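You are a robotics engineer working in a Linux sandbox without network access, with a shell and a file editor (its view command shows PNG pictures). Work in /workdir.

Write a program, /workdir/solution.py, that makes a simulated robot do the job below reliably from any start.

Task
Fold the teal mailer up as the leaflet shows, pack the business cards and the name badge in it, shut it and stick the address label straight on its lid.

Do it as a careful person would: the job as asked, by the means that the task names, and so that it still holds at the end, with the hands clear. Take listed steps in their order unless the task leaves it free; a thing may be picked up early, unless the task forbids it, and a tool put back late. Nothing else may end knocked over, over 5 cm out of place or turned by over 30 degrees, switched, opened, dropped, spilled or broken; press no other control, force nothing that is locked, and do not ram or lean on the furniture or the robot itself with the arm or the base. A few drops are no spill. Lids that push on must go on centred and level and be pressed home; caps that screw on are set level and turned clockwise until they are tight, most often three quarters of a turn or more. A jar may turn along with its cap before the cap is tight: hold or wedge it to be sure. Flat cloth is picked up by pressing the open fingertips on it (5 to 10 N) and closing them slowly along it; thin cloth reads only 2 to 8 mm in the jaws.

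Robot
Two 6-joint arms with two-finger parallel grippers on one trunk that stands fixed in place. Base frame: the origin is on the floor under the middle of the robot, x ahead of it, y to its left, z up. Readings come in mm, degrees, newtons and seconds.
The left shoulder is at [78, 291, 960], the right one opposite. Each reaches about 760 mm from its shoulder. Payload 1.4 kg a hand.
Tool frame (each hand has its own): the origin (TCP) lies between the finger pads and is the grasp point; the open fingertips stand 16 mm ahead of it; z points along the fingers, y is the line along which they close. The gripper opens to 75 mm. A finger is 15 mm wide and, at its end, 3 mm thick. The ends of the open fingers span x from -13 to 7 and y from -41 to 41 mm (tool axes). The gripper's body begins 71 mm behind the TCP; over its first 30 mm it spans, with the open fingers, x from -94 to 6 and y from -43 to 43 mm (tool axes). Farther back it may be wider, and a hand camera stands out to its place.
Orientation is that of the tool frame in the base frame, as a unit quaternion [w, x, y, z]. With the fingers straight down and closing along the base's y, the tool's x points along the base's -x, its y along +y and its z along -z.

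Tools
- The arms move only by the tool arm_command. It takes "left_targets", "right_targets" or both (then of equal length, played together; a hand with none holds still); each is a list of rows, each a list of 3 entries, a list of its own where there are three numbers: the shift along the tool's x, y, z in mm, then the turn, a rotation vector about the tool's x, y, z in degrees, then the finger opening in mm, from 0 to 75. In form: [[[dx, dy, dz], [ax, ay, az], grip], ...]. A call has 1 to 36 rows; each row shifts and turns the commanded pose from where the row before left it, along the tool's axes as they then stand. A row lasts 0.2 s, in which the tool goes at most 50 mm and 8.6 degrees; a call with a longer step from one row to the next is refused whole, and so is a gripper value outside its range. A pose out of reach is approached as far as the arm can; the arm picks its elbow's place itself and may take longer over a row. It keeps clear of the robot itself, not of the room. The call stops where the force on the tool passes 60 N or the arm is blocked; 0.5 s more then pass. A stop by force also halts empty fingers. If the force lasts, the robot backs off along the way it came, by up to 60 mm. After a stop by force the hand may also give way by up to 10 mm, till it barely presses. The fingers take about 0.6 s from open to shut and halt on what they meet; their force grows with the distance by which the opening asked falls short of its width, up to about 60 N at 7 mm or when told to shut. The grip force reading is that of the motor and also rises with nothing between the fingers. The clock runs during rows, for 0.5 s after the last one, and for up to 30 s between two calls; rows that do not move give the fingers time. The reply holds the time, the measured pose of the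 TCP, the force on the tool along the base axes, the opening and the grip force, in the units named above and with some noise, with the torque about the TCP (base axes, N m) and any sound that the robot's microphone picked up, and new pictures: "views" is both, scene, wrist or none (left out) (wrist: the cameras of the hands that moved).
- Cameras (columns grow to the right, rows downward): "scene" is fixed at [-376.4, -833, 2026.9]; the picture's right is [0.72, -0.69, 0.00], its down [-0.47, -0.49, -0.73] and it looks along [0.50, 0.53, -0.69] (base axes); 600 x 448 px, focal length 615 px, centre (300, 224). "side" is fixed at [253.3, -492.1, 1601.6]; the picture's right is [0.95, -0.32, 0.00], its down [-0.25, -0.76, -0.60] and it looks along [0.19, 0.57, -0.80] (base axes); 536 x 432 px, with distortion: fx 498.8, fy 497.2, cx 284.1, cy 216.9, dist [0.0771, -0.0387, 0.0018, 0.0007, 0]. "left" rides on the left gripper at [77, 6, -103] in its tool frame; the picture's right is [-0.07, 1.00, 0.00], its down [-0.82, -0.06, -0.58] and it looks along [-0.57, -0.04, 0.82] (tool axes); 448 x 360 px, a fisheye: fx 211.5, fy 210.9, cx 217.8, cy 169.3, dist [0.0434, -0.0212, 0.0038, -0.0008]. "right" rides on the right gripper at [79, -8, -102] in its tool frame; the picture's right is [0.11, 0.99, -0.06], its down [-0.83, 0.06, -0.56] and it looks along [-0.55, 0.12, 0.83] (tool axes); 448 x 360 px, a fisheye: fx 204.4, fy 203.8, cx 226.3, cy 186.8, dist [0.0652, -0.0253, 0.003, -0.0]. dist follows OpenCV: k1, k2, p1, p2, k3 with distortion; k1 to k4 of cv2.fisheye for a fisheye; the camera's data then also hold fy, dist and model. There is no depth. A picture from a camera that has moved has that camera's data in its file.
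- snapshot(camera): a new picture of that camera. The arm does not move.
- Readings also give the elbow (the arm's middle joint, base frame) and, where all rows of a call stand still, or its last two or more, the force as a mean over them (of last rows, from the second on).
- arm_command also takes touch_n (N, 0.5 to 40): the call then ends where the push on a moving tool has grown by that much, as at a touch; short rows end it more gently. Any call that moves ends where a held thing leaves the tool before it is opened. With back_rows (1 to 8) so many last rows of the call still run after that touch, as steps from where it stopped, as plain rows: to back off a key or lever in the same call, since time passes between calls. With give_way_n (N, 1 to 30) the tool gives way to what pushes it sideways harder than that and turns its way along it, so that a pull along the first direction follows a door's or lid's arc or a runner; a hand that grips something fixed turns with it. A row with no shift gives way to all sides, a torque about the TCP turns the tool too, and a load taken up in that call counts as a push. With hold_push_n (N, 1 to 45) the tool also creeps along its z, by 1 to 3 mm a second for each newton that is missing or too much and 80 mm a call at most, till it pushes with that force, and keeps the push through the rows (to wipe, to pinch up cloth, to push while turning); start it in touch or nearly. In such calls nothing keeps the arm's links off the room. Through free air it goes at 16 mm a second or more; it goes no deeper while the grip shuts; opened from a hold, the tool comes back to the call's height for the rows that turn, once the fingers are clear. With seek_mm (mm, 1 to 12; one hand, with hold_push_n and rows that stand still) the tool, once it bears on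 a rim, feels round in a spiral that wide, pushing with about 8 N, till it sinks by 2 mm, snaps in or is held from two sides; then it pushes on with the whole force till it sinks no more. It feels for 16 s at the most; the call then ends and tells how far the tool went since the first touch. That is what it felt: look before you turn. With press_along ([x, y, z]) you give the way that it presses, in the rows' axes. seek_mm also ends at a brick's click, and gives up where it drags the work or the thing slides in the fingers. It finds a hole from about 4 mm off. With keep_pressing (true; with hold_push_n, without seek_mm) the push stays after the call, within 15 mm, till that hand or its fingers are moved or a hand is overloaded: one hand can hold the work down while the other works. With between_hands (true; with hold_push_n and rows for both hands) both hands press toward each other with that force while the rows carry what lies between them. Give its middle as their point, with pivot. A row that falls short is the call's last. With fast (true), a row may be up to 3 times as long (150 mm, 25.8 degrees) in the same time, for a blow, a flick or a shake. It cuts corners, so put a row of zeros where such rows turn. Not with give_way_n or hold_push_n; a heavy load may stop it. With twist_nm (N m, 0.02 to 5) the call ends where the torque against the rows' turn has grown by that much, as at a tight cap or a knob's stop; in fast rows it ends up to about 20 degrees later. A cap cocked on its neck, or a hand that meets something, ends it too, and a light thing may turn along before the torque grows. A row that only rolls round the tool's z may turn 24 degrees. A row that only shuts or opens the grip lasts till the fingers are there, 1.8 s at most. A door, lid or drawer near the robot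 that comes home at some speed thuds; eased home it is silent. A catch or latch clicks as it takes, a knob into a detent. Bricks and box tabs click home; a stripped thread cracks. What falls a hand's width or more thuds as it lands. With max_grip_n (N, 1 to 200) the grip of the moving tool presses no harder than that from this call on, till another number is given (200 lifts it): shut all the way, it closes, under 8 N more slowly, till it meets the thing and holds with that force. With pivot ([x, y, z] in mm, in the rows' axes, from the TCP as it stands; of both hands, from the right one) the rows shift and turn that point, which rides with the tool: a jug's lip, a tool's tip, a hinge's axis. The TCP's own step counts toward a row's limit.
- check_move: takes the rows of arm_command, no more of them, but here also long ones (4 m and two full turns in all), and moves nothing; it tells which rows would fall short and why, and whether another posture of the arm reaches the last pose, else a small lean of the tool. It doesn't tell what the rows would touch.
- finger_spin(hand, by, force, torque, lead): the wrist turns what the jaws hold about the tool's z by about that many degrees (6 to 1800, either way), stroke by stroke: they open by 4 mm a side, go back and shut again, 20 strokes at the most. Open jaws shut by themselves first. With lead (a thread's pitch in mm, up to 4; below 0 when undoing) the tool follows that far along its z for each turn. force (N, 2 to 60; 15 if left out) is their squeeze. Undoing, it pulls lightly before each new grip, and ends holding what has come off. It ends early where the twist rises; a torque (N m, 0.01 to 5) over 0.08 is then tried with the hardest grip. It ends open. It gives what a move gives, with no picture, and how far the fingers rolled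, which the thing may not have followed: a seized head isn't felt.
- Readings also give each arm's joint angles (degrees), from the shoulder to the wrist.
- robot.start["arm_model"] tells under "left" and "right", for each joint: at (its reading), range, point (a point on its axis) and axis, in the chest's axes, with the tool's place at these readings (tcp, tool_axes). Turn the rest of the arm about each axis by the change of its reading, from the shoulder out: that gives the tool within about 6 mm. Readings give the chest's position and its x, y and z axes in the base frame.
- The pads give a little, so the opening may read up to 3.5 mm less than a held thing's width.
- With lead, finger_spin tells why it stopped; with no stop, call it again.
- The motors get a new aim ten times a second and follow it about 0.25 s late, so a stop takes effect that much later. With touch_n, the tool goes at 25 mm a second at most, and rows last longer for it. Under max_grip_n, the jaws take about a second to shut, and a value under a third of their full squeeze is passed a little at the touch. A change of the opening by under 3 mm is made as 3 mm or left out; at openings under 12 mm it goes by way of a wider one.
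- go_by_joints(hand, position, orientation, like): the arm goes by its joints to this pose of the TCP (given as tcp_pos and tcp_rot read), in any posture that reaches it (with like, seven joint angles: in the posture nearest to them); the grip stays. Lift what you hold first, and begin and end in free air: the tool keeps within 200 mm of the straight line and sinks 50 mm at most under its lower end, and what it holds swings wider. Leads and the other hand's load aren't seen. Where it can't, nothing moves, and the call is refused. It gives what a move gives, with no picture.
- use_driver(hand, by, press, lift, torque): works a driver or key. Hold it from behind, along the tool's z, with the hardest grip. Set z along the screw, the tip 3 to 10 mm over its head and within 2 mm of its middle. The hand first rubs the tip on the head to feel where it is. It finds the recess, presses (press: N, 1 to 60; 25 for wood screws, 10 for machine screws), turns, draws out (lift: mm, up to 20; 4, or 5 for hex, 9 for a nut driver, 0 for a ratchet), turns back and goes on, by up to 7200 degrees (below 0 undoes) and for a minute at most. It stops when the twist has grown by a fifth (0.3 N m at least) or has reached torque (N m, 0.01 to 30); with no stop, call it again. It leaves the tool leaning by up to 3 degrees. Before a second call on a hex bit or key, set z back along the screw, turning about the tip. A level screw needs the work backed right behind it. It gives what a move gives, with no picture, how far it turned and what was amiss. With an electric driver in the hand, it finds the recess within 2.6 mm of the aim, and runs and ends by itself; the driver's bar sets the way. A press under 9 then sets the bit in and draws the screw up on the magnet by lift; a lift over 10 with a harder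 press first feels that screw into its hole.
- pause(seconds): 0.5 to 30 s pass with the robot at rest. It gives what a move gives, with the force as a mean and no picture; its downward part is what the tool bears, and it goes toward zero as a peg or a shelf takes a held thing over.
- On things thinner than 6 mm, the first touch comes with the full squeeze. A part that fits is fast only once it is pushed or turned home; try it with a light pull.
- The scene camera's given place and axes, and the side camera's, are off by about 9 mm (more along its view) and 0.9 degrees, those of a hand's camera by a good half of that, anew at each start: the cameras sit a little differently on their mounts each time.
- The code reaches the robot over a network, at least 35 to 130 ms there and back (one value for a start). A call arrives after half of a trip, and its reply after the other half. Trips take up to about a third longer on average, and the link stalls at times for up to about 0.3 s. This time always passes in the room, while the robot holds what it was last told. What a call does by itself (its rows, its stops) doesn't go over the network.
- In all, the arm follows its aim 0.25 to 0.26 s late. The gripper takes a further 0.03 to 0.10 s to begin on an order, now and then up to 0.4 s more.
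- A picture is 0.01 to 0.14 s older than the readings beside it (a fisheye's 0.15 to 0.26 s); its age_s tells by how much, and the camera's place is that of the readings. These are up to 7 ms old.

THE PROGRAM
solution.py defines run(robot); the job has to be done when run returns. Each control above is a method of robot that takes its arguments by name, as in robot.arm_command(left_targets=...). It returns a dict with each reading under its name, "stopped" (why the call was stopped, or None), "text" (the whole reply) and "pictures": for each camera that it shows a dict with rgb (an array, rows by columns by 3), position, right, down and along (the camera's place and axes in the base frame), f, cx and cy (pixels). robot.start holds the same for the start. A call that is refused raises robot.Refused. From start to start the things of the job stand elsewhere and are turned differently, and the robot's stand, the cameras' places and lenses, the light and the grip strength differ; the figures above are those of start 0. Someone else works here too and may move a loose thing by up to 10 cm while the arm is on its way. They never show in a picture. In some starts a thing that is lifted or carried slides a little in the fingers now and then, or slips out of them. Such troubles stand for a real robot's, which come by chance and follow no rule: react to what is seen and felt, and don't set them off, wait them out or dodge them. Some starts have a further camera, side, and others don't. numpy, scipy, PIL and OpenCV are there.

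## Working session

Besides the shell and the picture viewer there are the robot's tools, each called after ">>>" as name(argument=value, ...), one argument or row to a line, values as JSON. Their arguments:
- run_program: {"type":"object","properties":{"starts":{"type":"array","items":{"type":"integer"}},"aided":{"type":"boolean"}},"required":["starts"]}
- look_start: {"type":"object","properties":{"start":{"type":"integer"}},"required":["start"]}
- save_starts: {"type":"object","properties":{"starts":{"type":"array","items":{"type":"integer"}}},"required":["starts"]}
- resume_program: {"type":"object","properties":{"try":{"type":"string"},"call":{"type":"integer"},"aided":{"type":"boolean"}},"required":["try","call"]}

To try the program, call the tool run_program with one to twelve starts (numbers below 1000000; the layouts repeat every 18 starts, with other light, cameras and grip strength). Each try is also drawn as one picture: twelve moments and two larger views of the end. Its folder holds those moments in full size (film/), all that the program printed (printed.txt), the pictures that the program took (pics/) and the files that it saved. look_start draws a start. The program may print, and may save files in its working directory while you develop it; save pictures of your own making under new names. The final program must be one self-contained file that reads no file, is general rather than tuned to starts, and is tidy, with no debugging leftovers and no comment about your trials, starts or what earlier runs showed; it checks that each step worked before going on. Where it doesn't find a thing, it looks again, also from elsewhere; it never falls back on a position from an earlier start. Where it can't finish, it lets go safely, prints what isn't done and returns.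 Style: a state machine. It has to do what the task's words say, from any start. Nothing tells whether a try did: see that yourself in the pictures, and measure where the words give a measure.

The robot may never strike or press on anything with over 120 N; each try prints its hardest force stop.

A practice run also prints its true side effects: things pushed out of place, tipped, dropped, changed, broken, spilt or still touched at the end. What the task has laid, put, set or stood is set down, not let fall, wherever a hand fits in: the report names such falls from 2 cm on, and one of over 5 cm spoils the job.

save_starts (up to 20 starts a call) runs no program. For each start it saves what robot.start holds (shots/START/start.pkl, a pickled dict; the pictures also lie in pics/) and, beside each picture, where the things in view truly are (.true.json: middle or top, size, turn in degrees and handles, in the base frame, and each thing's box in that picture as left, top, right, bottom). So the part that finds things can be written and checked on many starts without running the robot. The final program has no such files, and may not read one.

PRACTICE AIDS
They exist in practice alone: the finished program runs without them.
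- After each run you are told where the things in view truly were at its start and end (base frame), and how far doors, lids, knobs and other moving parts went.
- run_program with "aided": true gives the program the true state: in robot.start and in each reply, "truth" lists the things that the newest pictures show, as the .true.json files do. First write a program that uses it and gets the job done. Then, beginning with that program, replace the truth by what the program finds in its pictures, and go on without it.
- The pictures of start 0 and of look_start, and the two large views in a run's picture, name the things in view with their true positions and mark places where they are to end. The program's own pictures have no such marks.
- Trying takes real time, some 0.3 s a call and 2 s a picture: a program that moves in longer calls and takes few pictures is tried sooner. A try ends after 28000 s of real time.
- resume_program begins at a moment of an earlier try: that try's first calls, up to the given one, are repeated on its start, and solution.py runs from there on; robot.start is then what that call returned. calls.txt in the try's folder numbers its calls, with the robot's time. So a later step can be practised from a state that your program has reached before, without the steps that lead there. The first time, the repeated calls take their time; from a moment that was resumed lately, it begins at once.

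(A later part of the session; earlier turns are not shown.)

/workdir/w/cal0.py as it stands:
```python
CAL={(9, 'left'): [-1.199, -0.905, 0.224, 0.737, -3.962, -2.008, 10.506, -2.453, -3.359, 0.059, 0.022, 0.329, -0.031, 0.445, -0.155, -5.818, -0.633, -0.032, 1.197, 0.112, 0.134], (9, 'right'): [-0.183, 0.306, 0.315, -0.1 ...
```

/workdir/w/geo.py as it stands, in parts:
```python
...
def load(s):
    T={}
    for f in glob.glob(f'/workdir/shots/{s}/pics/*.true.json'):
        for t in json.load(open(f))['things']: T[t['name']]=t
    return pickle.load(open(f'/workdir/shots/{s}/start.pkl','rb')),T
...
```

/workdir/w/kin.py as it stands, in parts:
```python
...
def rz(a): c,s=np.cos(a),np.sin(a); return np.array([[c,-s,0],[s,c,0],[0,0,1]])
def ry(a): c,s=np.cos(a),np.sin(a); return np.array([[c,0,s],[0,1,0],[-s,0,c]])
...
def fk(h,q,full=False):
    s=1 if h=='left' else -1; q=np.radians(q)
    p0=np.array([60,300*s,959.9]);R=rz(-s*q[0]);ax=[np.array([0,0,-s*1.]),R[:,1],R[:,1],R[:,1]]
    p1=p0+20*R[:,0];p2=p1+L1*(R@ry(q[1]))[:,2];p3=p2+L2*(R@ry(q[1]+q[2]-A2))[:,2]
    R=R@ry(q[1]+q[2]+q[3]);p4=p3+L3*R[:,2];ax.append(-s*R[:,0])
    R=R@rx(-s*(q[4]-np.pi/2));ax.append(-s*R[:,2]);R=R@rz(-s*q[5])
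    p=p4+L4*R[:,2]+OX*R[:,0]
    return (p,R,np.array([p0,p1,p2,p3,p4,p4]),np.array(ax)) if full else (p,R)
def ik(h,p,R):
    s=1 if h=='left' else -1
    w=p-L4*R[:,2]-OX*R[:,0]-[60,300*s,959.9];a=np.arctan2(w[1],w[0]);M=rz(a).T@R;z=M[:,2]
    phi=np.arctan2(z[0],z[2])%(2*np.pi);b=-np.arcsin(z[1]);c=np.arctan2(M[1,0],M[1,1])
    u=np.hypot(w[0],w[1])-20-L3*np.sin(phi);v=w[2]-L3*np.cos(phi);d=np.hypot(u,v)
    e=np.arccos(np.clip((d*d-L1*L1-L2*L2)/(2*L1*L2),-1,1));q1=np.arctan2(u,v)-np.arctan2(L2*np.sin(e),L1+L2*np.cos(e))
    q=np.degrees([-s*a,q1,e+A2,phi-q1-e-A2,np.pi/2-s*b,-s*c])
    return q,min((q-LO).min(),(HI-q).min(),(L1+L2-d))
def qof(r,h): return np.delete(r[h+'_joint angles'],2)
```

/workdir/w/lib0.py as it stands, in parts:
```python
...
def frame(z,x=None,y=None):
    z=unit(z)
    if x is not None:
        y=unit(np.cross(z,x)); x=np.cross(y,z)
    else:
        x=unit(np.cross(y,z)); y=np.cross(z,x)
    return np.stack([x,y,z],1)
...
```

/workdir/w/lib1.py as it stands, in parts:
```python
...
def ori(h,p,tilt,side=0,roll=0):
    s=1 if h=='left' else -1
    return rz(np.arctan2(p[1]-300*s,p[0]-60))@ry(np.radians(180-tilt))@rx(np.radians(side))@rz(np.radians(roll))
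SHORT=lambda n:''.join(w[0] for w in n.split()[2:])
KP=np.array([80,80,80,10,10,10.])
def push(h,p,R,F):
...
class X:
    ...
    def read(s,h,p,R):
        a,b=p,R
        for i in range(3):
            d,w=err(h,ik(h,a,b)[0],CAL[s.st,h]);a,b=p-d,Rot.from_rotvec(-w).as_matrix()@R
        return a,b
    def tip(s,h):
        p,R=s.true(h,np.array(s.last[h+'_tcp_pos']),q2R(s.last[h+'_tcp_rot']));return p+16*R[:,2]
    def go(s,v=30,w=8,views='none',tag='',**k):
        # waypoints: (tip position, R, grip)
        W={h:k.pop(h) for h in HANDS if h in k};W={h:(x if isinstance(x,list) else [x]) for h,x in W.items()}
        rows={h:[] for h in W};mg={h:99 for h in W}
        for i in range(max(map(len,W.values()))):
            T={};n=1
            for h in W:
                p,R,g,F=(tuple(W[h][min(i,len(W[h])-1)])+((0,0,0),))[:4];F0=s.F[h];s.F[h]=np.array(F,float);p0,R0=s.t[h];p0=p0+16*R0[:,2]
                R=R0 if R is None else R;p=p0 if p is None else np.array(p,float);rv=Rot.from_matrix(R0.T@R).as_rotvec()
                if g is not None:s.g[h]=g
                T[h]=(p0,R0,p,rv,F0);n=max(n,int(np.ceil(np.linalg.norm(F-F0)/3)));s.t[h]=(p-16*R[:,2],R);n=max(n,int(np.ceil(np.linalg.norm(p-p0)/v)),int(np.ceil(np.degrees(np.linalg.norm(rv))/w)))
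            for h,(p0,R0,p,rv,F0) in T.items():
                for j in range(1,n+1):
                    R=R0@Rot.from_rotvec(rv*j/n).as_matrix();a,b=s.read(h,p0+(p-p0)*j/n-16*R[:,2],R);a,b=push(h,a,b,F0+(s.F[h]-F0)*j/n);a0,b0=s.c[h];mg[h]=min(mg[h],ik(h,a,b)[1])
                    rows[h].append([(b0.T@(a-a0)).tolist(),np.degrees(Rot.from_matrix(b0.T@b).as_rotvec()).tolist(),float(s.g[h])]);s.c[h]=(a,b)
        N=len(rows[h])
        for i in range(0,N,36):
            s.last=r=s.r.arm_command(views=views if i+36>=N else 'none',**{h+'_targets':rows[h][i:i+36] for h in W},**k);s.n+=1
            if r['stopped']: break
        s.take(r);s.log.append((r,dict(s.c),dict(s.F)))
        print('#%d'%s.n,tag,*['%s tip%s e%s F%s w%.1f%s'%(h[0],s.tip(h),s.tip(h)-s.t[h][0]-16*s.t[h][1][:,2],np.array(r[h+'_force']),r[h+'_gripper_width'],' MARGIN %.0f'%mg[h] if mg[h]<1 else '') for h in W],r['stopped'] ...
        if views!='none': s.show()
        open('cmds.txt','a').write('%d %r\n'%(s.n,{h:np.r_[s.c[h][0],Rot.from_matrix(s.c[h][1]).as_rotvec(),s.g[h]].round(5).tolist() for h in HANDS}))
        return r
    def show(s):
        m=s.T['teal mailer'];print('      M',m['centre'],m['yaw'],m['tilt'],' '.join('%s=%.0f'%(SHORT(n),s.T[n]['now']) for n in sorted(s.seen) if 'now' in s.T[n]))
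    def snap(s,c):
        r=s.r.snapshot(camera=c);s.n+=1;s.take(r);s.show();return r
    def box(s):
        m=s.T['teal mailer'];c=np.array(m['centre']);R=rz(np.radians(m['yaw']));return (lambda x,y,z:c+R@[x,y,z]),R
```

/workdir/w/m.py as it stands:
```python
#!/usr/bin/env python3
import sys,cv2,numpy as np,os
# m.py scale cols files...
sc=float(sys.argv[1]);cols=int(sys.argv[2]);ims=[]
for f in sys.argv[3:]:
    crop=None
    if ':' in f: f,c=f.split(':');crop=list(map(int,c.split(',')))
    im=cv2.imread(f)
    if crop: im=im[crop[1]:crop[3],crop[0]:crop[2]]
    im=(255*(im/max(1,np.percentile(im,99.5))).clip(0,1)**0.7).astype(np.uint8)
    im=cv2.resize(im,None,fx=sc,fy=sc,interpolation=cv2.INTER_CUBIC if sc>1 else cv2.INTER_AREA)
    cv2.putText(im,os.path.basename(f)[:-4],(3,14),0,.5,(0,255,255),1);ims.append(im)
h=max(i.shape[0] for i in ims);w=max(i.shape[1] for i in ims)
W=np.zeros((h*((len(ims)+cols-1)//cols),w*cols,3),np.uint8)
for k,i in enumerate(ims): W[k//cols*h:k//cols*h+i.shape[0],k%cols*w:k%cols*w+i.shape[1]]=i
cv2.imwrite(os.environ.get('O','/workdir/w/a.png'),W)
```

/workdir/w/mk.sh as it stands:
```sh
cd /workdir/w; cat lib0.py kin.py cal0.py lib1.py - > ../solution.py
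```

>>> run_program(
  starts=[12],
  aided=true,
)

```text
start 12: the program ran to its end; ended at 49 s after 16 calls; force stops 0; side effects: post box is still touched; picture: runs/005_start12/film.png
truly, at the start (base frame, mm): teal mailer middle [423.0, -19.0, 758.0], turned -85.0 degrees; business cards middle [555.0, -256.0, 767.0], turned -146.0 degrees; teal mailer inside top [427.0, -19.0, 759.0], turned -85.0 degrees; name badge middle [410.0, -282.0, 765.0], turned 55.0 degrees; address label middle [616.0, 239.0, 833.0], turned -124.0 degrees; name slat middle [331.0, -508.0, 774.0], turned -96.0 degrees; name slat middle [369.0, -512.0, 774.0], turned -96.0 degrees; teal mailer left front ear middle [331.0, 96.0, 758.0], turned to -0.0 degrees (shut 90.0, open 0.0); name slat middle [407.0, -516.0, 774.0], turned -96.0 degrees; teal mailer front wall middle [340.0, -26.0, 758.0], turned to 0.0 degrees (shut 90.0, open 0.0); slat holder middle [426.0, -518.0, 764.0], turned -96.0 degrees; name slat middle [445.0, -520.0, 774.0], turned -96.0 degrees; teal mailer left outer wall middle [412.0, 111.0, 758.0], turned to 0.0 degrees (shut 90.0, open 0.0); teal mailer left wall top middle [409.0, 142.0, 758.0], turned to 0.0 degrees (shut 90.0, open 0.0); teal mailer left inner wall middle [407.0, 172.0, 758.0], turned to 0.0 degrees (shut 90.0, open 0.0); name slat middle [483.0, -525.0, 774.0], turned -96.0 degrees
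truly, at the end (base frame, mm): teal mailer middle [432.0, -18.0, 758.0], turned -90.0 degrees; business cards middle [555.0, -256.0, 767.0], turned -146.0 degrees; teal mailer inside top [436.0, -18.0, 759.0], turned -90.0 degrees; name badge middle [410.0, -282.0, 765.0], turned 55.0 degrees; address label middle [616.0, 239.0, 833.0], turned -124.0 degrees; teal mailer right outer wall middle [433.0, -148.0, 758.0], turned to 0.0 degrees (shut 90.0, open 0.0); teal mailer right wall top middle [433.0, -179.0, 758.0], turned to -0.0 degrees (shut 90.0, open 0.0); teal mailer left front ear middle [348.0, 104.0, 758.0], turned to 0.0 degrees (shut 90.0, open 0.0); teal mailer right back ear middle [515.0, -140.0, 758.0], turned to 0.0 degrees (shut 90.0, open 0.0); teal mailer right front ear middle [350.0, -141.0, 758.0], turned to 0.0 degrees (shut 90.0, open 0.0); teal mailer front wall middle [348.0, -18.0, 758.0], turned to 0.0 degrees (shut 90.0, open 0.0); teal mailer back wall middle [516.0, -17.0, 758.0], turned to 0.0 degrees (shut 90.0, open 0.0); teal mailer right inner wall middle [433.0, -210.0, 758.0], turned to -0.0 degrees (shut 90.0, open 0.0); teal mailer left outer wall middle [431.0, 112.0, 758.0], turned to 0.0 degrees (shut 90.0, open 0.0); teal mailer right lid wing middle [601.0, -130.0, 758.0], turned to 0.0 degrees (shut 90.0, open 0.0); teal mailer left wall top middle [430.0, 144.0, 758.0], turned to -0.0 degrees (shut 90.0, open 0.0)
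truly, parts that move: teal mailer left front ear turns from 90 (shut) to 0 (open) degrees: -0 at the start, -0 to -0 on the way, 0 at the end; teal mailer front wall turns from 90 (shut) to 0 (open) degrees: 0 at the start, 0 to 0 on the way, 0 at the end; teal mailer left outer wall turns from 90 (shut) to 0 (open) degrees: 0 at the start, 0 to 0 on the way, 0 at the end; teal mailer left wall top turns from 90 (shut) to 0 (open) degrees: 0 at the start, 0 to 0 on the way, -0 at the end; teal mailer left inner wall turns from 90 (shut) to 0 (open) degrees: 0 at the start, 0 to 0 on the way, -0 at the end; teal mailer right front ear turns from 90 (shut) to 0 (open) degrees: -0 at the start, -0 to -0 on the way, 0 at the end; teal mailer right inner wall turns from 90 (shut) to 0 (open) degrees: 0 at the start, 0 to 0 on the way, -0 at the end; teal mailer right wall top turns from 90 (shut) to 0 (open) degrees: 0 at the start, 0 to 0 on the way, -0 at the end
#1  r tip[ 298.1 -252.2  930.1] e[-1.9 -2.2  0.1] F[ 0.8 -1.5  0.7] w0.0 
#2  r tip[437.9 -80.5 778.1] e[-0.3 -2.6  0.1] F[-2.4 -1.7  0.9] w0.0 
#3  r tip[435.6 -79.8 758.9] e[-2.5 -1.9 -2.1] F[-4.1 -3.2 19.1] w0.0 
#4  l tip[297.3  39.8 801.1] e[-0.  -0.5  3.1] F[ 0.3 -0.1  0.3] w0.0 
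      M [423.0, -19.0, 758.0] -85.0 0 bw=0 fw=0 lfe=-0 low=-0 lwt=-0 rbe=0 rfe=0 riw=-0 rlw=0 row=0 rwt=-0
#5  l tip[296.4  42.1 756. ] e[-1.   1.8 -1. ] F[-1.   1.   8.1] w0.0 
#6  l tip[320.7  40.4 756.8] e[18.4 -0.3 -0.2] F[-4.4  0.2 -0.4] w0.0 
      M [432.0, -18.0, 758.0] -90.0 0 bw=0 fw=0 lfe=0 liw=-0 low=0 lwt=-0 rbe=0 rfe=0 riw=0 row=0 rwt=0
#7  l tip[332.4  31.4 767. ] e[30.8 -9.3  6. ] F[-1.4  0.5  0.7] w0.0 
      M [432.0, -18.0, 758.0] -90.0 0 bw=0 fw=0 lfe=0 liw=-0 low=0 lwt=-0 rbe=0 rfe=0 riw=0 row=0 rwt=0
#8  l tip[335.2  33.7 772.5] e[32.6 -7.   4.5] F[ 0.1 -1.  -1.3] w0.0 
      M [432.0, -18.0, 758.0] -90.0 0 bw=0 fw=0 lfe=0 liw=-0 low=0 lwt=-0 rbe=0 rfe=0 riw=0 row=0 rwt=0
#9  l tip[335.3  35.6 780.5] e[30.5 -5.3  4.6] F[ 0.8 -0.8 -0.5] w0.0 
      M [432.0, -18.0, 758.0] -90.0 0 bw=0 fw=0 lfe=0 liw=-0 low=0 lwt=-0 rbe=0 rfe=0 riw=-0 row=0 rwt=0
#10  l tip[335.7  39.3 785.3] e[26.6 -2.   0.3] F[-0.4 -0.4 -1.1] w0.0 
      M [432.0, -18.0, 758.0] -90.0 0 bw=0 fw=0 lfe=0 liw=-0 low=0 lwt=-0 rbe=0 rfe=0 riw=-0 row=0 rwt=0
#11  l tip[333.9  42.8 784.5] e[ 1.7 -0.6  1.5] F[ 1.1 -1.9 -1.3] w0.0 
      M [432.0, -18.0, 758.0] -90.0 0 bw=0 fw=0 lfe=0 liw=-0 low=0 lwt=-0 rbe=0 rfe=0 riw=-0 row=0 rwt=0
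#12  l tip[347.7  44.4 794.1] e[ 0.5 -0.2  1.1] F[-0.7  0.  -0.1] w0.0 
      M [432.0, -18.0, 758.0] -90.0 0 bw=0 fw=0 lfe=0 liw=-0 low=0 lwt=-0 rbe=0 rfe=0 riw=-0 row=0 rwt=-0
#13  l tip[360.   44.8 798.7] e[ 0.8 -0.9  0.7] F[-1.3 -0.4 -1. ] w0.0 
      M [432.0, -18.0, 758.0] -90.0 0 bw=0 fw=0 lfe=0 liw=-0 low=0 lwt=-0 rbe=0 rfe=0 riw=-0 row=0 rwt=-0
#14  l tip[292.9  39.3 795.3] e[ 0.5 -0.5 -2.7] F[ 3.2 -1.  -0.3] w0.0 
      M [432.0, -18.0, 758.0] -90.0 0 bw=0 fw=0 lfe=0 low=0 lwt=-0 rbe=0 rfe=0 riw=-0 rlw=0 row=0 rwt=-0
      M [432.0, -18.0, 758.0] -90.0 0 bw=0 fw=0 lfe=0 low=0 lwt=-0 rbe=0 rfe=0 riw=-0 rlw=0 row=0 rwt=-0
```

```bash
cd /workdir/w; cat > t7.py <<'E'
from kin import *; from lib0 import *
import sys
np.set_printoptions(precision=2)
for r,c,F in pickle.load(open(sys.argv[1]+'/log.pkl','rb'))[2:6]:
  for h in('left','right'):
    if not F[h].any(): continue
    qc=ik(h,*c[h])[0]; q=qof(r,h);pp,RR,P,A=fk(h,q,True)
    T=(np.cross(A,pp-P)@r[h+'_force']/1000+A@r[h+'_torque']);print(h,T,q-qc,(T/np.radians(q-qc)).round())
E
python3 t7.py ../runs/005_start12
sed -i 's/KP=np.array(\[80,80,80,10,10,10.\])/KP=np.array([80,80,80,40,10,10.])/' lib1.py
sh mk.sh <<'E'
def run(robot):
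    b=X(robot,12);P,MR=b.box()
    p=P(60,10,0);Rr=ori('right',p,30,0,0)
    b.go(right=([300,-250,930],ori('right',[300,-250],10),75));b.go(right=(P(50,10,20),Rr,75))
    b.go(right=[(P(50,10,3),Rr,75),(None,None,75,(0,0,-15))],v=4)
    Rl=MR@frame([.35,-.12,-1],y=[0,1,-.12])
    b.go(left=(P(-40,-120,40),Rl,0),views='both');P,MR=b.box()
    b.go(left=[(P(-40,-120,-1),Rl,0),(None,None,0,(0,0,-2))],v=4)
    b.go(left=[(P(-40,-115,-1),Rl,0,MR@(0,4,-2))],v=2,views='wrist')
    for a in(5,12,20,30):
        a=np.radians(a);b.go(left=(P(-40,-58-58*np.cos(a),58*np.sin(a)-2),Rl,0,MR@(0,4*np.cos(a),-4*np.sin(a))),v=2,views='wrist')
    b.go(left=(P(-40,-125,40),Rl,0),v=6,views='wrist')
    b.go(right=(P(50,-45,3),Rr,75,(0,0,-6)),v=6,views='wrist');b.go(right=(b.tip('right'),Rr,75,(0,0,-15)),v=6,views='wrist');P,MR=b.box()
    Rl=MR@frame([.7,.2,-1],y=[0,1,.2])
    b.go(left=[(P(-60,-130,30),Rl,0),(P(-60,-130,-12),Rl,0)],v=8,views='both')
    for y,z in((-110,-8),(-100,4),(-85,20),(-70,35)): b.go(left=(P(-60,y,z),Rl,0),v=4,views='wrist')
    b.go(left=(P(-60,-130,40),Rl,0),v=6,views='wrist')
    pickle.dump(b.log,open('log.pkl','wb'))
E
```

```text
right [-0.31 -6.85 -3.03 -0.73  0.05  0.  ] [-0.   -5.13 -2.12 -5.14 -0.15  0.06] [3793.   77.   82.    8.  -20.    4.]
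right [-0.07 -7.07 -3.61 -1.04 -0.06 -0.  ] [-0.   -5.13 -2.12 -5.14 -0.15  0.06] [810.  79.  97.  12.  24.  -0.]
left [ 0.03 -2.34 -1.05  0.16 -0.09  0.04] [ 0.03 -0.46 -0.64 -0.04 -0.05  0.13] [  62.  291.   94. -202.  105.   19.]
right [-0.58 -6.92 -3.65 -1.07  0.16 -0.02] [-0.   -5.13 -2.12 -5.14 -0.15  0.06] [7118.   77.   98.   12.  -61.  -20.]
left [ 1.06  0.8   1.52  0.87 -0.56  0.24] [ 0.55  0.27  0.38  3.49 -2.16  1.09] [110. 173. 227.  14.  15.  13.]
right [-0.56 -6.18 -3.4  -1.1   0.15  0.02] [-0.   -4.93 -2.12 -5.84  0.05  0.06] [6871.   72.   92.   11.  165.   14.]
```

>>> run_program(
  starts=[12],
  aided=true,
)

```text
start 12: the program ran to its end; ended at 39 s after 19 calls; force stops 0; side effects: post box is still touched; picture: runs/006_start12/film.png
truly, at the start (base frame, mm): teal mailer middle [423.0, -19.0, 758.0], turned -85.0 degrees; business cards middle [555.0, -256.0, 767.0], turned -146.0 degrees; teal mailer inside top [427.0, -19.0, 759.0], turned -85.0 degrees; name badge middle [410.0, -282.0, 765.0], turned 55.0 degrees; address label middle [616.0, 239.0, 833.0], turned -124.0 degrees; name slat middle [331.0, -508.0, 774.0], turned -96.0 degrees; name slat middle [369.0, -512.0, 774.0], turned -96.0 degrees; teal mailer left front ear middle [331.0, 96.0, 758.0], turned to -0.0 degrees (shut 90.0, open 0.0); name slat middle [407.0, -516.0, 774.0], turned -96.0 degrees; teal mailer front wall middle [340.0, -26.0, 758.0], turned to 0.0 degrees (shut 90.0, open 0.0); slat holder middle [426.0, -518.0, 764.0], turned -96.0 degrees; name slat middle [445.0, -520.0, 774.0], turned -96.0 degrees; teal mailer left outer wall middle [412.0, 111.0, 758.0], turned to 0.0 degrees (shut 90.0, open 0.0); teal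 mailer left wall top middle [409.0, 142.0, 758.0], turned to 0.0 degrees (shut 90.0, open 0.0); teal mailer left inner wall middle [407.0, 172.0, 758.0], turned to 0.0 degrees (shut 90.0, open 0.0); name slat middle [483.0, -525.0, 774.0], turned -96.0 degrees
truly, at the end (base frame, mm): teal mailer middle [401.0, -18.0, 758.0], turned -88.0 degrees; business cards middle [555.0, -256.0, 767.0], turned -146.0 degrees; teal mailer inside top [405.0, -18.0, 759.0], turned -88.0 degrees; name badge middle [410.0, -282.0, 765.0], turned 55.0 degrees; address label middle [616.0, 239.0, 833.0], turned -124.0 degrees; teal mailer right outer wall middle [406.0, -148.0, 758.0], turned to 0.0 degrees (shut 90.0, open 0.0); teal mailer left front ear middle [314.0, 101.0, 758.0], turned to 0.0 degrees (shut 90.0, open 0.0); teal mailer front wall middle [318.0, -21.0, 758.0], turned to 0.1 degrees (shut 90.0, open 0.0); teal mailer right front ear middle [324.0, -144.0, 758.0], turned to 0.0 degrees (shut 90.0, open 0.0); teal mailer right wall top middle [407.0, -179.0, 758.0], turned to 0.0 degrees (shut 90.0, open 0.0); teal mailer back wall middle [485.0, -15.0, 758.0], turned to 0.0 degrees (shut 90.0, open 0.0); teal mailer right back ear middle [488.0, -137.0, 758.0], turned to 0.0 degrees (shut 90.0, open 0.0); teal mailer right inner wall middle [409.0, -210.0, 758.0], turned to 0.0 degrees (shut 90.0, open 0.0); teal mailer left outer wall middle [396.0, 112.0, 758.0], turned to 0.0 degrees (shut 90.0, open 0.0); teal mailer left wall top middle [395.0, 143.0, 758.0], turned to 0.0 degrees (shut 90.0, open 0.0); teal mailer lid middle [568.0, -12.0, 758.0], turned to -0.0 degrees (shut 90.0, open 0.0)
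truly, parts that move: teal mailer left front ear turns from 90 (shut) to 0 (open) degrees: -0 at the start, -0 to -0 on the way, 0 at the end; teal mailer front wall turns from 90 (shut) to 0 (open) degrees: 0 at the start, 0 to 11.9 on the way, 0.1 at the end; teal mailer left outer wall turns from 90 (shut) to 0 (open) degrees: 0 at the start, 0 to 0 on the way, 0 at the end; teal mailer left wall top turns from 90 (shut) to 0 (open) degrees: 0 at the start, 0 to 0 on the way, 0 at the end; teal mailer left inner wall turns from 90 (shut) to 0 (open) degrees: 0 at the start, 0 to 0 on the way, 0 at the end; teal mailer right front ear turns from 90 (shut) to 0 (open) degrees: -0 at the start, -0 to -0 on the way, 0 at the end; teal mailer right inner wall turns from 90 (shut) to 0 (open) degrees: 0 at the start, 0 to 0 on the way, 0 at the end; teal mailer right wall top turns from 90 (shut) to 0 (open) degrees: 0 at the start, 0 to 0 on the way, 0 at the end
, -19.0, 758.0] -85.0 0 bw=0 fw=0 lfe=0 low=0 lwt=0 l=-0 rbe=0 rfe=0 riw=-0 row=0 rwt=0
#7  l tip[309.6  14.1 758.1] e[ 5.4  3.3 -3. ] F[-0.5 -0.9 -1.5] w0.0 
      M [424.0, -19.0, 758.0] -85.0 0 bw=0 fw=1 lfe=0 low=0 lwt=0 l=-0 rbe=0 rfe=0 riw=-0 row=0 rwt=0
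#8  l tip[318.9  15.5 766.1] e[13.7  4.6 -1.9] F[ 0.  -0.1 -0.4] w0.0 
      M [424.0, -19.0, 758.0] -85.0 0 bw=0 fw=1 lfe=0 low=0 lwt=-0 l=-0 rbe=0 rfe=0 riw=-0 row=0 rwt=0
#9  l tip[321.9  17.3 773.8] e[14.5  6.2 -2. ] F[ 1.2 -0.8 -0.9] w0.0 
      M [424.0, -19.0, 758.0] -85.0 0 bw=0 fw=1 lfe=0 low=0 lwt=-0 l=-0 rbe=0 rfe=0 riw=-0 row=0 rwt=0
#10  l tip[323.9  18.9 779.8] e[12.2  7.5 -5.2] F[-0.9  0.2 -0.1] w0.0 
      M [424.0, -19.0, 758.0] -85.0 0 bw=0 fw=1 lfe=0 low=0 lwt=-0 l=-0 rbe=0 rfe=0 riw=-0 row=0 rwt=0
#11  l tip[298.2  10.3 797.8] e[ 3.2  0.4 -0.2] F[ 1.5 -2.  -0.2] w0.0 
      M [424.0, -19.0, 758.0] -85.0 0 bw=0 fw=1 lfe=0 low=0 l=-0 rbe=0 rfe=0 riw=-0 rlw=0 row=0 rwt=0
#12  r tip[402.7 -69.2 761.4] e[20.2  3.6  0.4] F[4.2 0.3 3. ] w74.9  right hand out of reach, approached as far as the arm can: row 10 (row 10: the arm would meet the other arm; short by 4.0 mm and 0.0 degrees)
      M [399.0, -19.0, 758.0] -87.0 0 bw=0 fw=1 lfe=0 low=0 lwt=-0 l=0 rbe=0 rfe=0 riw=0 row=0 rwt=0
#13  r tip[402.2 -72.2 758.6] e[-0.5 -3.  -2.8] F[-8.  -3.9 23.8] w75.0 
      M [398.0, -19.0, 758.0] -87.0 0 bw=0 fw=1 lfe=0 low=0 lwt=-0 l=-0 rbe=0 rfe=0 riw=0 row=0 rwt=0
#14  l tip[264.3  34.  747.2] e[-0.8 -0.1  1.2] F[1.4 0.4 0.8] w0.0 
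      M [398.0, -19.0, 758.0] -87.0 0 bw=0 fw=1 lfe=0 liw=-0 low=0 lwt=-0 rbe=0 rfe=0 riw=0 row=0 rwt=0
#15  l tip[282.7  34.9 750.6] e[-2.3 -0.3  0.6] F[-1.8  0.4 -0.6] w0.0 
      M [398.0, -19.0, 758.0] -87.0 0 bw=0 fw=1 lfe=0 liw=-0 low=0 lwt=-0 rbe=0 rfe=0 riw=0 row=0 rwt=0
#16  l tip[283.5  36.  756.7] e[-11.5   0.3  -5.3] F[-0.2 -0.8 -1.9] w0.0 
      M [398.0, -19.0, 758.0] -87.0 0 bw=0 fw=4 lfe=0 liw=-0 low=0 lwt=-0 rbe=0 rfe=0 riw=0 row=0 rwt=0
#17  l tip[286.4  37.9 766. ] e[-23.6   1.5 -12. ] F[-2.9 -2.  -2. ] w0.0 
      M [399.0, -19.0, 758.0] -87.0 0 bw=0 fw=12 lfe=0 liw=-0 low=0 lwt=0 rbe=0 rfe=0 riw=0 row=0 rwt=0
#18  l tip[321.   35.4 791.4] e[-3.9 -1.9 -1.6] F[-0.3 -0.2 -0.2] w0.0 
      M [401.0, -18.0, 758.0] -88.0 0 bw=0 fw=0 lfe=0 liw=0 low=0 lwt=0 rbe=0 rfe=0 riw=0 row=0 rwt=0
#19  l tip[263.9  33.7 798.3] e[-1.2 -0.4  0.3] F[ 0.9 -1.4 -0.7] w0.0 
      M [401.0, -18.0, 758.0] -88.0 0 bw=0 fw=0 lfe=0 low=0 lwt=0 l=-0 rbe=0 rfe=0 riw=0 row=0 rwt=0
```

```bash
cd /workdir; d=$(ls -d runs/* | tail -1); head -c 900 $d/printed.txt; cd $d/pics; /workdir/w/m.py .8 5 $(ls *left.png | tail -13) $(ls *scene.png | tail -1)
```

```text
#1  r tip[ 298.8 -252.2  930.5] e[-1.2 -2.2  0.5] F[-0.9 -1.8 -0.3] w75.0 
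#2  r tip[436.  -69.1 778.6] e[-1.3 -1.1  0.6] F[-2.4 -1.6  0.8] w75.0 
#3  r tip[435.1 -69.1 758.6] e[-2.2 -1.2 -2.4] F[-5.  -3.7 20.3] w74.9 
#4  l tip[299.6  10.2 800.8] e[-0.4 -0.2  2.8] F[0.  0.2 0.3] w0.0 
      M [423.0, -19.0, 758.0] -85.0 0 bw=0 fw=0 lfe=-0 low=-0 l=-0 rbe=0 rfe=0 riw=-0 rlw=0 row=0 rwt=-0
#5  l tip[298.7  10.2 756.2] e[-1.3 -0.2 -0.8] F[1.3 0.2 4.1] w0.0 
#6  l tip[309.8  14.5 756.6] e[ 4.9  3.6 -0.4] F[-3.9  2.   1. ] w0.0 
      M [424.0, -19.0, 758.0] -85.0 0 bw=0 fw=0 lfe=0 low=0 lwt=0 l=-0 rbe=0 rfe=0 riw=-0 row=0 rwt=0
#7  l tip[309.6  14.1 758.1] e[ 5.4  3.3 -3. ] F[-0.5 -0.9 -1.5] w0.0 
      M [424.0, -19.0, 758.0] -85.0 0 bw=0 fw=1 lfe=0 low=0 lwt=0 l=-0 rbe=0 rfe=0 riw=-0 row=0 rwt=0
#8  l tip[318.9  15.5 766.1] e[13.7  4.6 -1.9] F[ 0.  -0.1 -0.4] w0.0 
      M [424.0, -19.0, 
```

View /workdir/w/a.png

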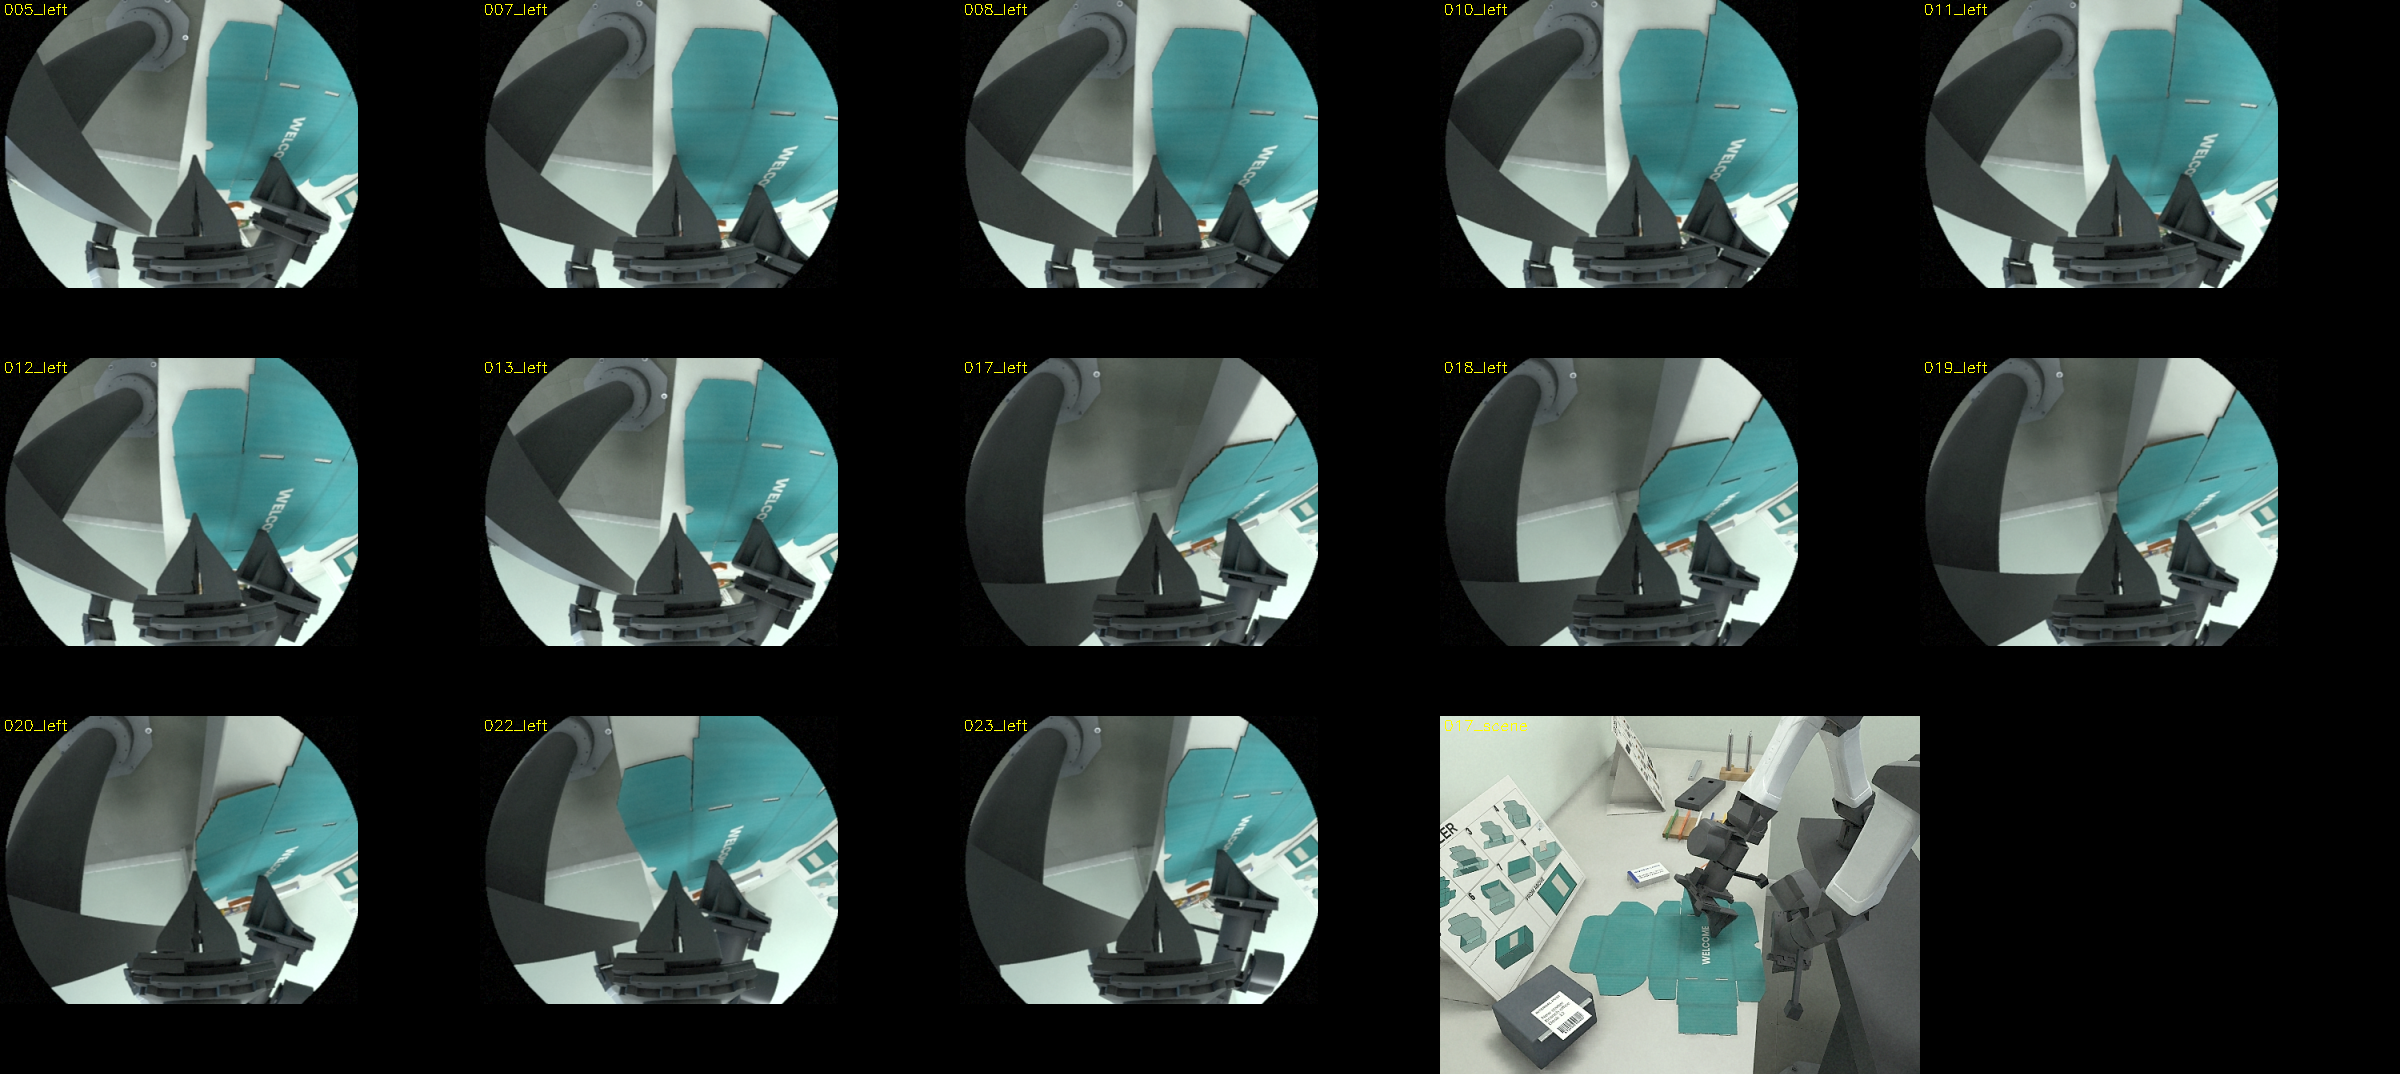

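```bash
cd /workdir/w; sed -i 's/KP=np.array(\[80,80,80,40,10,10.\])/KP=np.array([80,80,80,10,10,10.])/' lib1.py
python3 - <<'E'
s=open('lib1.py').read()
s=s.replace("if k not in s.r.start and 'allow' not in k and 'mean' not in k])","if k not in s.r.start and 'allow' not in k and 'mean' not in k],end='' if views!='none' else '\\n')")
s=s.replace("print('      M',m['centre'],m['yaw'],m['tilt'],","print(' M',*map(int,m['centre']),int(m['yaw']),int(m['tilt']),").replace("if 'now' in s.T[n]","if abs(s.T[n].get('now',0))>.5")
open('lib1.py','w').write(s)
E
sh mk.sh <<'E'
def run(robot):
    b=X(robot,12);P,MR=b.box()
    p=P(60,10,0);Rr=ori('right',p,25,0,0)
    b.go(right=([300,-250,930],ori('right',[300,-250],10),75),left=([260,220,930],ori('left',[260,220],20),0));b.go(right=(P(60,25,20),Rr,75))
    b.go(right=[(P(60,25,3),Rr,75),(None,None,75,(0,0,-4))],v=4)
    b.go(right=(P(60,-45,3),Rr,75,(0,0,-4)),v=6,views='wrist');b.go(right=(b.tip('right'),Rr,75,(0,0,-12)),v=6,views='wrist');P,MR=b.box()
    Rl=MR@frame([1,.7,-.6],y=[0,0,-1])
    print(ik('left',P(-60,-130,-15),Rl))
    b.go(left=[(P(-100,-130,80),Rl,0),(P(-60,-135,-15),Rl,0)],v=20,views='both')
    b.go(left=(P(-60,-97,-8),Rl,0),v=6,views='wrist')
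    for y,z in((-95,5),(-90,15),(-80,25)): b.go(left=(P(-60,y,z),Rl,0),v=4,views='wrist')
    b.go(left=(P(-60,-110,10),Rl,0),v=6,views='wrist')
    b.go(left=(P(-60,-70,30),Rl,0),v=6,views='wrist')
    b.go(left=(P(-60,-55,35),Rl,0),v=6,views='wrist')
    b.go(left=(P(-60,-110,20),Rl,0),v=6,views='wrist')
    robot.pause(seconds=20);b.snap('left')
    b.go(left=(P(-60,-55,35),Rl,0),v=6,views='wrist')
    b.go(left=(P(-60,-35,35),Rl,0),v=6,views='both')
    b.go(left=(P(-60,-110,30),Rl,0),v=6,views='wrist')
    b.go(left=(P(-60,-20,35),Rl,0),v=6,views='both')
    b.go(left=(P(-60,-110,30),Rl,0),v=6,views='wrist')
    b.go(left=(P(-60,-20,35),Rl,0),v=6,views='wrist')
    robot.pause(seconds=20);b.snap('left')
    b.go(left=(P(-60,-110,30),Rl,0),v=6,views='wrist')
    robot.pause(seconds=30);b.snap('left')
    pickle.dump(b.log,open('log.pkl','wb'))
E
```

```text
(no output)
```

>>> run_program(
  starts=[12],
  aided=true,
)

```text
start 12: the program ran to its end; ended at 123 s after 27 calls; force stops 0; side effects: post box is still touched; post box right side is still touched; picture: runs/007_start12/film.png
truly, at the start (base frame, mm): teal mailer middle [423.0, -19.0, 758.0], turned -85.0 degrees; business cards middle [555.0, -256.0, 767.0], turned -146.0 degrees; teal mailer inside top [427.0, -19.0, 759.0], turned -85.0 degrees; name badge middle [410.0, -282.0, 765.0], turned 55.0 degrees; address label middle [616.0, 239.0, 833.0], turned -124.0 degrees; name slat middle [331.0, -508.0, 774.0], turned -96.0 degrees; name slat middle [369.0, -512.0, 774.0], turned -96.0 degrees; teal mailer left front ear middle [331.0, 96.0, 758.0], turned to -0.0 degrees (shut 90.0, open 0.0); name slat middle [407.0, -516.0, 774.0], turned -96.0 degrees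; teal mailer front wall middle [340.0, -26.0, 758.0], turned to 0.0 degrees (shut 90.0, open 0.0); slat holder middle [426.0, -518.0, 764.0], turned -96.0 degrees; name slat middle [445.0, -520.0, 774.0], turned -96.0 degrees; teal mailer left outer wall middle [412.0, 111.0, 758.0], turned to 0.0 degrees (shut 90.0, open 0.0); teal mailer left wall top middle [409.0, 142.0, 758.0], turned to 0.0 degrees (shut 90.0, open 0.0); teal mailer left inner wall middle [407.0, 172.0, 758.0], turned to 0.0 degrees (shut 90.0, open 0.0); name slat middle [483.0, -525.0, 774.0], turned -96.0 degrees
truly, at the end (base frame, mm): teal mailer middle [396.0, -21.0, 758.0], turned -87.0 degrees; business cards middle [555.0, -256.0, 767.0], turned -146.0 degrees; teal mailer inside top [400.0, -20.0, 759.0], turned -87.0 degrees; name badge middle [410.0, -282.0, 765.0], turned 55.0 degrees; address label middle [616.0, 239.0, 833.0], turned -124.0 degrees; teal mailer right outer wall middle [403.0, -150.0, 758.0], turned to 0.0 degrees (shut 90.0, open 0.0); teal mailer right front ear middle [320.0, -147.0, 758.0], turned to 0.0 degrees (shut 90.0, open 0.0); teal mailer right wall top middle [405.0, -182.0, 758.0], turned to 0.0 degrees (shut 90.0, open 0.0); teal mailer front wall middle [312.0, -25.0, 758.0], turned to 0.0 degrees (shut 90.0, open 0.0); teal mailer right back ear middle [485.0, -138.0, 758.0], turned to 0.0 degrees (shut 90.0, open 0.0); teal mailer back wall middle [480.0, -16.0, 758.0], turned to -0.0 degrees (shut 90.0, open 0.0); teal mailer right inner wall middle [406.0, -212.0, 758.0], turned to -0.0 degrees (shut 90.0, open 0.0); teal mailer left front ear middle [307.0, 97.0, 758.0], turned to 0.0 degrees (shut 90.0, open 0.0); teal mailer left outer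 wall middle [389.0, 109.0, 758.0], turned to -0.0 degrees (shut 90.0, open 0.0); teal mailer right lid wing middle [570.0, -125.0, 758.0], turned to 0.0 degrees (shut 90.0, open 0.0); teal mailer left wall top middle [387.0, 141.0, 758.0], turned to 0.0 degrees (shut 90.0, open 0.0)
truly, parts that move: teal mailer left front ear turns from 90 (shut) to 0 (open) degrees: -0 at the start, -0 to -0 on the way, 0 at the end; teal mailer front wall turns from 90 (shut) to 0 (open) degrees: 0 at the start, 0 to 0 on the way, 0 at the end; teal mailer left outer wall turns from 90 (shut) to 0 (open) degrees: 0 at the start, 0 to 0 on the way, -0 at the end; teal mailer left wall top turns from 90 (shut) to 0 (open) degrees: 0 at the start, 0 to 0 on the way, 0 at the end; teal mailer left inner wall turns from 90 (shut) to 0 (open) degrees: 0 at the start, 0 to 0 on the way, -0 at the end; teal mailer right front ear turns from 90 (shut) to 0 (open) degrees: -0 at the start, -0 to -0 on the way, 0 at the end; teal mailer right inner wall turns from 90 (shut) to 0 (open) degrees: 0 at the start, 0 to 0 on the way, -0 at the end; teal mailer right wall top turns from 90 (shut) to 0 (open) degrees: 0 at the start, 0 to 0 on the way, 0 at the end
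#1  l tip[259.7 218.4 930.3] e[-0.3 -1.6  0.3] F[ 0.9 -1.1  0.3] w0.0 r tip[ 299.  -250.8  931.2] e[-1.  -0.8  1.2] F[ 0.2 -0.7 -0.1] w75.0 
#2  r tip[450.6 -77.9 778.8] e[-2.5 -1.3  0.8] F[-2.3 -1.1  0.1] w75.0 
#3  r tip[451.7 -77.  760.9] e[-1.4 -0.4 -0.1] F[0.4 0.  2.5] w75.0 
#4  r tip[393.  -82.2 761.1] e[9.6 0.5 0.1] F[2.5 0.6 2.5] w75.0  M 396 -20 758 -87 0 
#5  r tip[392.9 -84.9 759. ] e[-0.1 -2.6 -2.1] F[-0.3 -0.9 14.8] w74.9  M 396 -21 758 -87 0 
(array([  40.2,   67.8,  159.6, -110.7,   79.4,   84.7]), np.float64(-22.716822669989995))
#6  l tip[263.   86.  849.5] e[  4.9  54.1 106.5] F[ 0.2 -0.6  0.3] w0.0 MARGIN -29  left hand out of reach, approached as far as the arm can: row 10 (row 10: joint 3 at its end (1 is at the shoulder); short by 17.0 mm and 8.0 degrees) M 396 -21 758 -87 0 
#7  l tip[301.   84.5 855.7] e[  5.   50.7 105.7] F[-0.4 -0.1 -1.8] w0.0 MARGIN -27  M 396 -21 758 -87 0 
#8  l tip[301.2  83.1 867.7] e[  3.2  49.1 104.7] F[ 0.4 -0.8 -1. ] w0.0 MARGIN -14  M 396 -21 758 -87 0 
#9  l tip[305.3  82.4 876.8] e[  2.3  48.2 103.8] F[ 0.2 -0.7 -0.7] w0.0 MARGIN -10  M 396 -21 758 -87 0 
#10  l tip[316.3  80.7 887. ] e[  3.3  46.  104. ] F[ 0.1  0.1 -1.9] w0.0 MARGIN -6  M 396 -21 758 -87 0 
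#11  l tip[285.6  82.  872.6] e[  2.6  48.8 104.6] F[ 1.9  0.2 -0.2] w0.0 MARGIN -15  M 396 -21 758 -87 0 
#12  l tip[324.7  79.4 892.8] e[  1.8  44.2 104.8] F[-1.5 -0.5  0.5] w0.0 MARGIN -13  M 396 -21 758 -87 0 
#13  l tip[341.5  78.1 897.8] e[  3.5  42.1 104.8] F[-1.   0.1 -0.2] w0.0  M 396 -21 758 -87 0 
#14  l tip[286.7  82.1 882.7] e[  3.7  49.  104.7] F[-0.2 -0.3 -0.2] w0.0 MARGIN -12  M 396 -21 758 -87 0 
 M 396 -21 758 -87 0 
#16  l tip[340.8  78.3 897.6] e[  2.8  42.3 104.6] F[-0.6 -1.3 -1.1] w0.0 MARGIN -10  M 396 -21 758 -87 0 
#17  l tip[362.   77.  898.3] e[  4.1  40.  105.3] F[-0.4  0.8  0.6] w0.0  M 396 -21 758 -87 0 
#18  l tip[287.3  79.4 895.2] e[  4.3  46.2 107.2] F[ 1.2  0.4 -0.6] w0.0 MARGIN -9  M 396 -21 758 -87 0 
#19  l tip[376.7  77.9 898.6] e[  3.8  40.  105.6] F[-1.8 -0.2 -0.1] w0.0 MARGIN -7  M 396 -21 758 -87 0 
#20  l tip[287.8  80.5 894.1] e[  4.8  47.4 106.1] F[ 1.4 -1.4 -1.3] w0.0 MARGIN -9  M 396 -21 758 -87 0 
#21  l tip[376.5  78.2 899.4] e[  3.6  40.3 106.4] F[-0.2 -0.2 -0.6] w0.0 MARGIN -7  M 396 -21 758 -87 0 
 M 396 -21 758 -87 0 
#23  l tip[286.8  80.7 894.4] e[  3.8  47.6 106.4] F[0.5 0.  0. ] w0.0 MARGIN -9  M 396 -21 758 -87 0 
 M 396 -21 758 -87 0
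```

```bash
cd /workdir/w; cat > t8.py <<'E'
from kin import *
for z in(750,810,880):
  print('z',z)
  for r in(250,300,350,400,450,500,550,600,650,700):
    o=[]
    for roll in(0,90):
        ok=[]
        for t in range(-40,110):
            R=ry(np.radians(180-t))@rz(np.radians(roll));p=np.array([60+r,300,z])-16*R[:,2]
            if ik('left',p,R)[1]>2: ok.append(t)
        o.append((ok[0],ok[-1]) if ok else None)
    print('  ',r,o,end='')
  print()
E
python3 t8.py; sed -i 's/Rl=MR@frame(\[1,.7,-.6\],y=\[0,0,-1\])/Rl=MR@frame([.8,.8,-1],y=[0,0,-1])/; s/P(-60,/P(-25,/g; s/P(60,25,/P(65,25,/g; s/P(60,-45,3)/P(75,-45,3)/' ../solution.py; python3 -c "
from kin import *; from lib0 import *
MR=rz(np.radians(-87))
for y in (1,-1):
  for zz in ([.8,.8,-1],[.8,.6,-1],[1,.6,-1]):
    R=MR@frame(zz,y=[0,0,y]);print(ik('left',np.array([396,-21,758])+MR@[-25,-125,-15]-16*R[:,2],R))"
```

```text
z 750
   250 [(-40, 41), (-40, 34)]   300 [(-37, 56), (-40, 50)]   350 [(-28, 61), (-33, 55)]   400 [(-19, 66), (-25, 61)]   450 [(-8, 71), (-16, 66)]   500 [(3, 76), (-6, 72)]   550 [(14, 82), (5, 79)]   600 [(25, 89), (16, 87)]   650 [(37, 97), (28, 99)]   700 [(50, 109), (41, 104)]
z 810
   250 [(-40, 46), (-40, 38)]   300 [(-32, 56), (-35, 49)]   350 [(-24, 69), (-28, 62)]   400 [(-15, 72), (-20, 67)]   450 [(-6, 76), (-13, 72)]   500 [(5, 81), (-4, 77)]   550 [(16, 86), (7, 83)]   600 [(27, 92), (18, 90)]   650 [(38, 99), (29, 99)]   700 [(51, 109), (42, 109)]
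z 880
   250 [(-30, 59), (-30, 50)]   300 [(-23, 65), (-25, 57)]   350 [(-15, 76), (-19, 70)]   400 [(-8, 81), (-13, 75)]   450 [(0, 84), (-6, 79)]   500 [(10, 88), (1, 83)]   550 [(21, 92), (11, 88)]   600 [(31, 97), (22, 94)]   650 [(42, 104), (33, 103)]   700 [(53, 109), (45, 109)]
(array([ 72.1,  38. , 150.7, -53.2, 112.1, -69. ]), np.float64(24.251287329592657))
(array([ 68. ,  35. , 152.5, -51. , 102.6, -77.1]), np.float64(22.50424418753741))
(array([ 65.7,  40. , 156.6, -65.6,  97.3, -83.7]), np.float64(18.41121909219737))
(array([ 52.3,  39. , 158.3, -65.4,  97.7,  96.9]), np.float64(16.679834176241428))
(array([ 47.5,  35. , 155.5, -55.5,  88.1,  88.1]), np.float64(19.51414034891829))
(array([ 44. ,  39.9, 156.1, -64.8,  80.9,  82.1]), np.float64(18.86238686065286))
```

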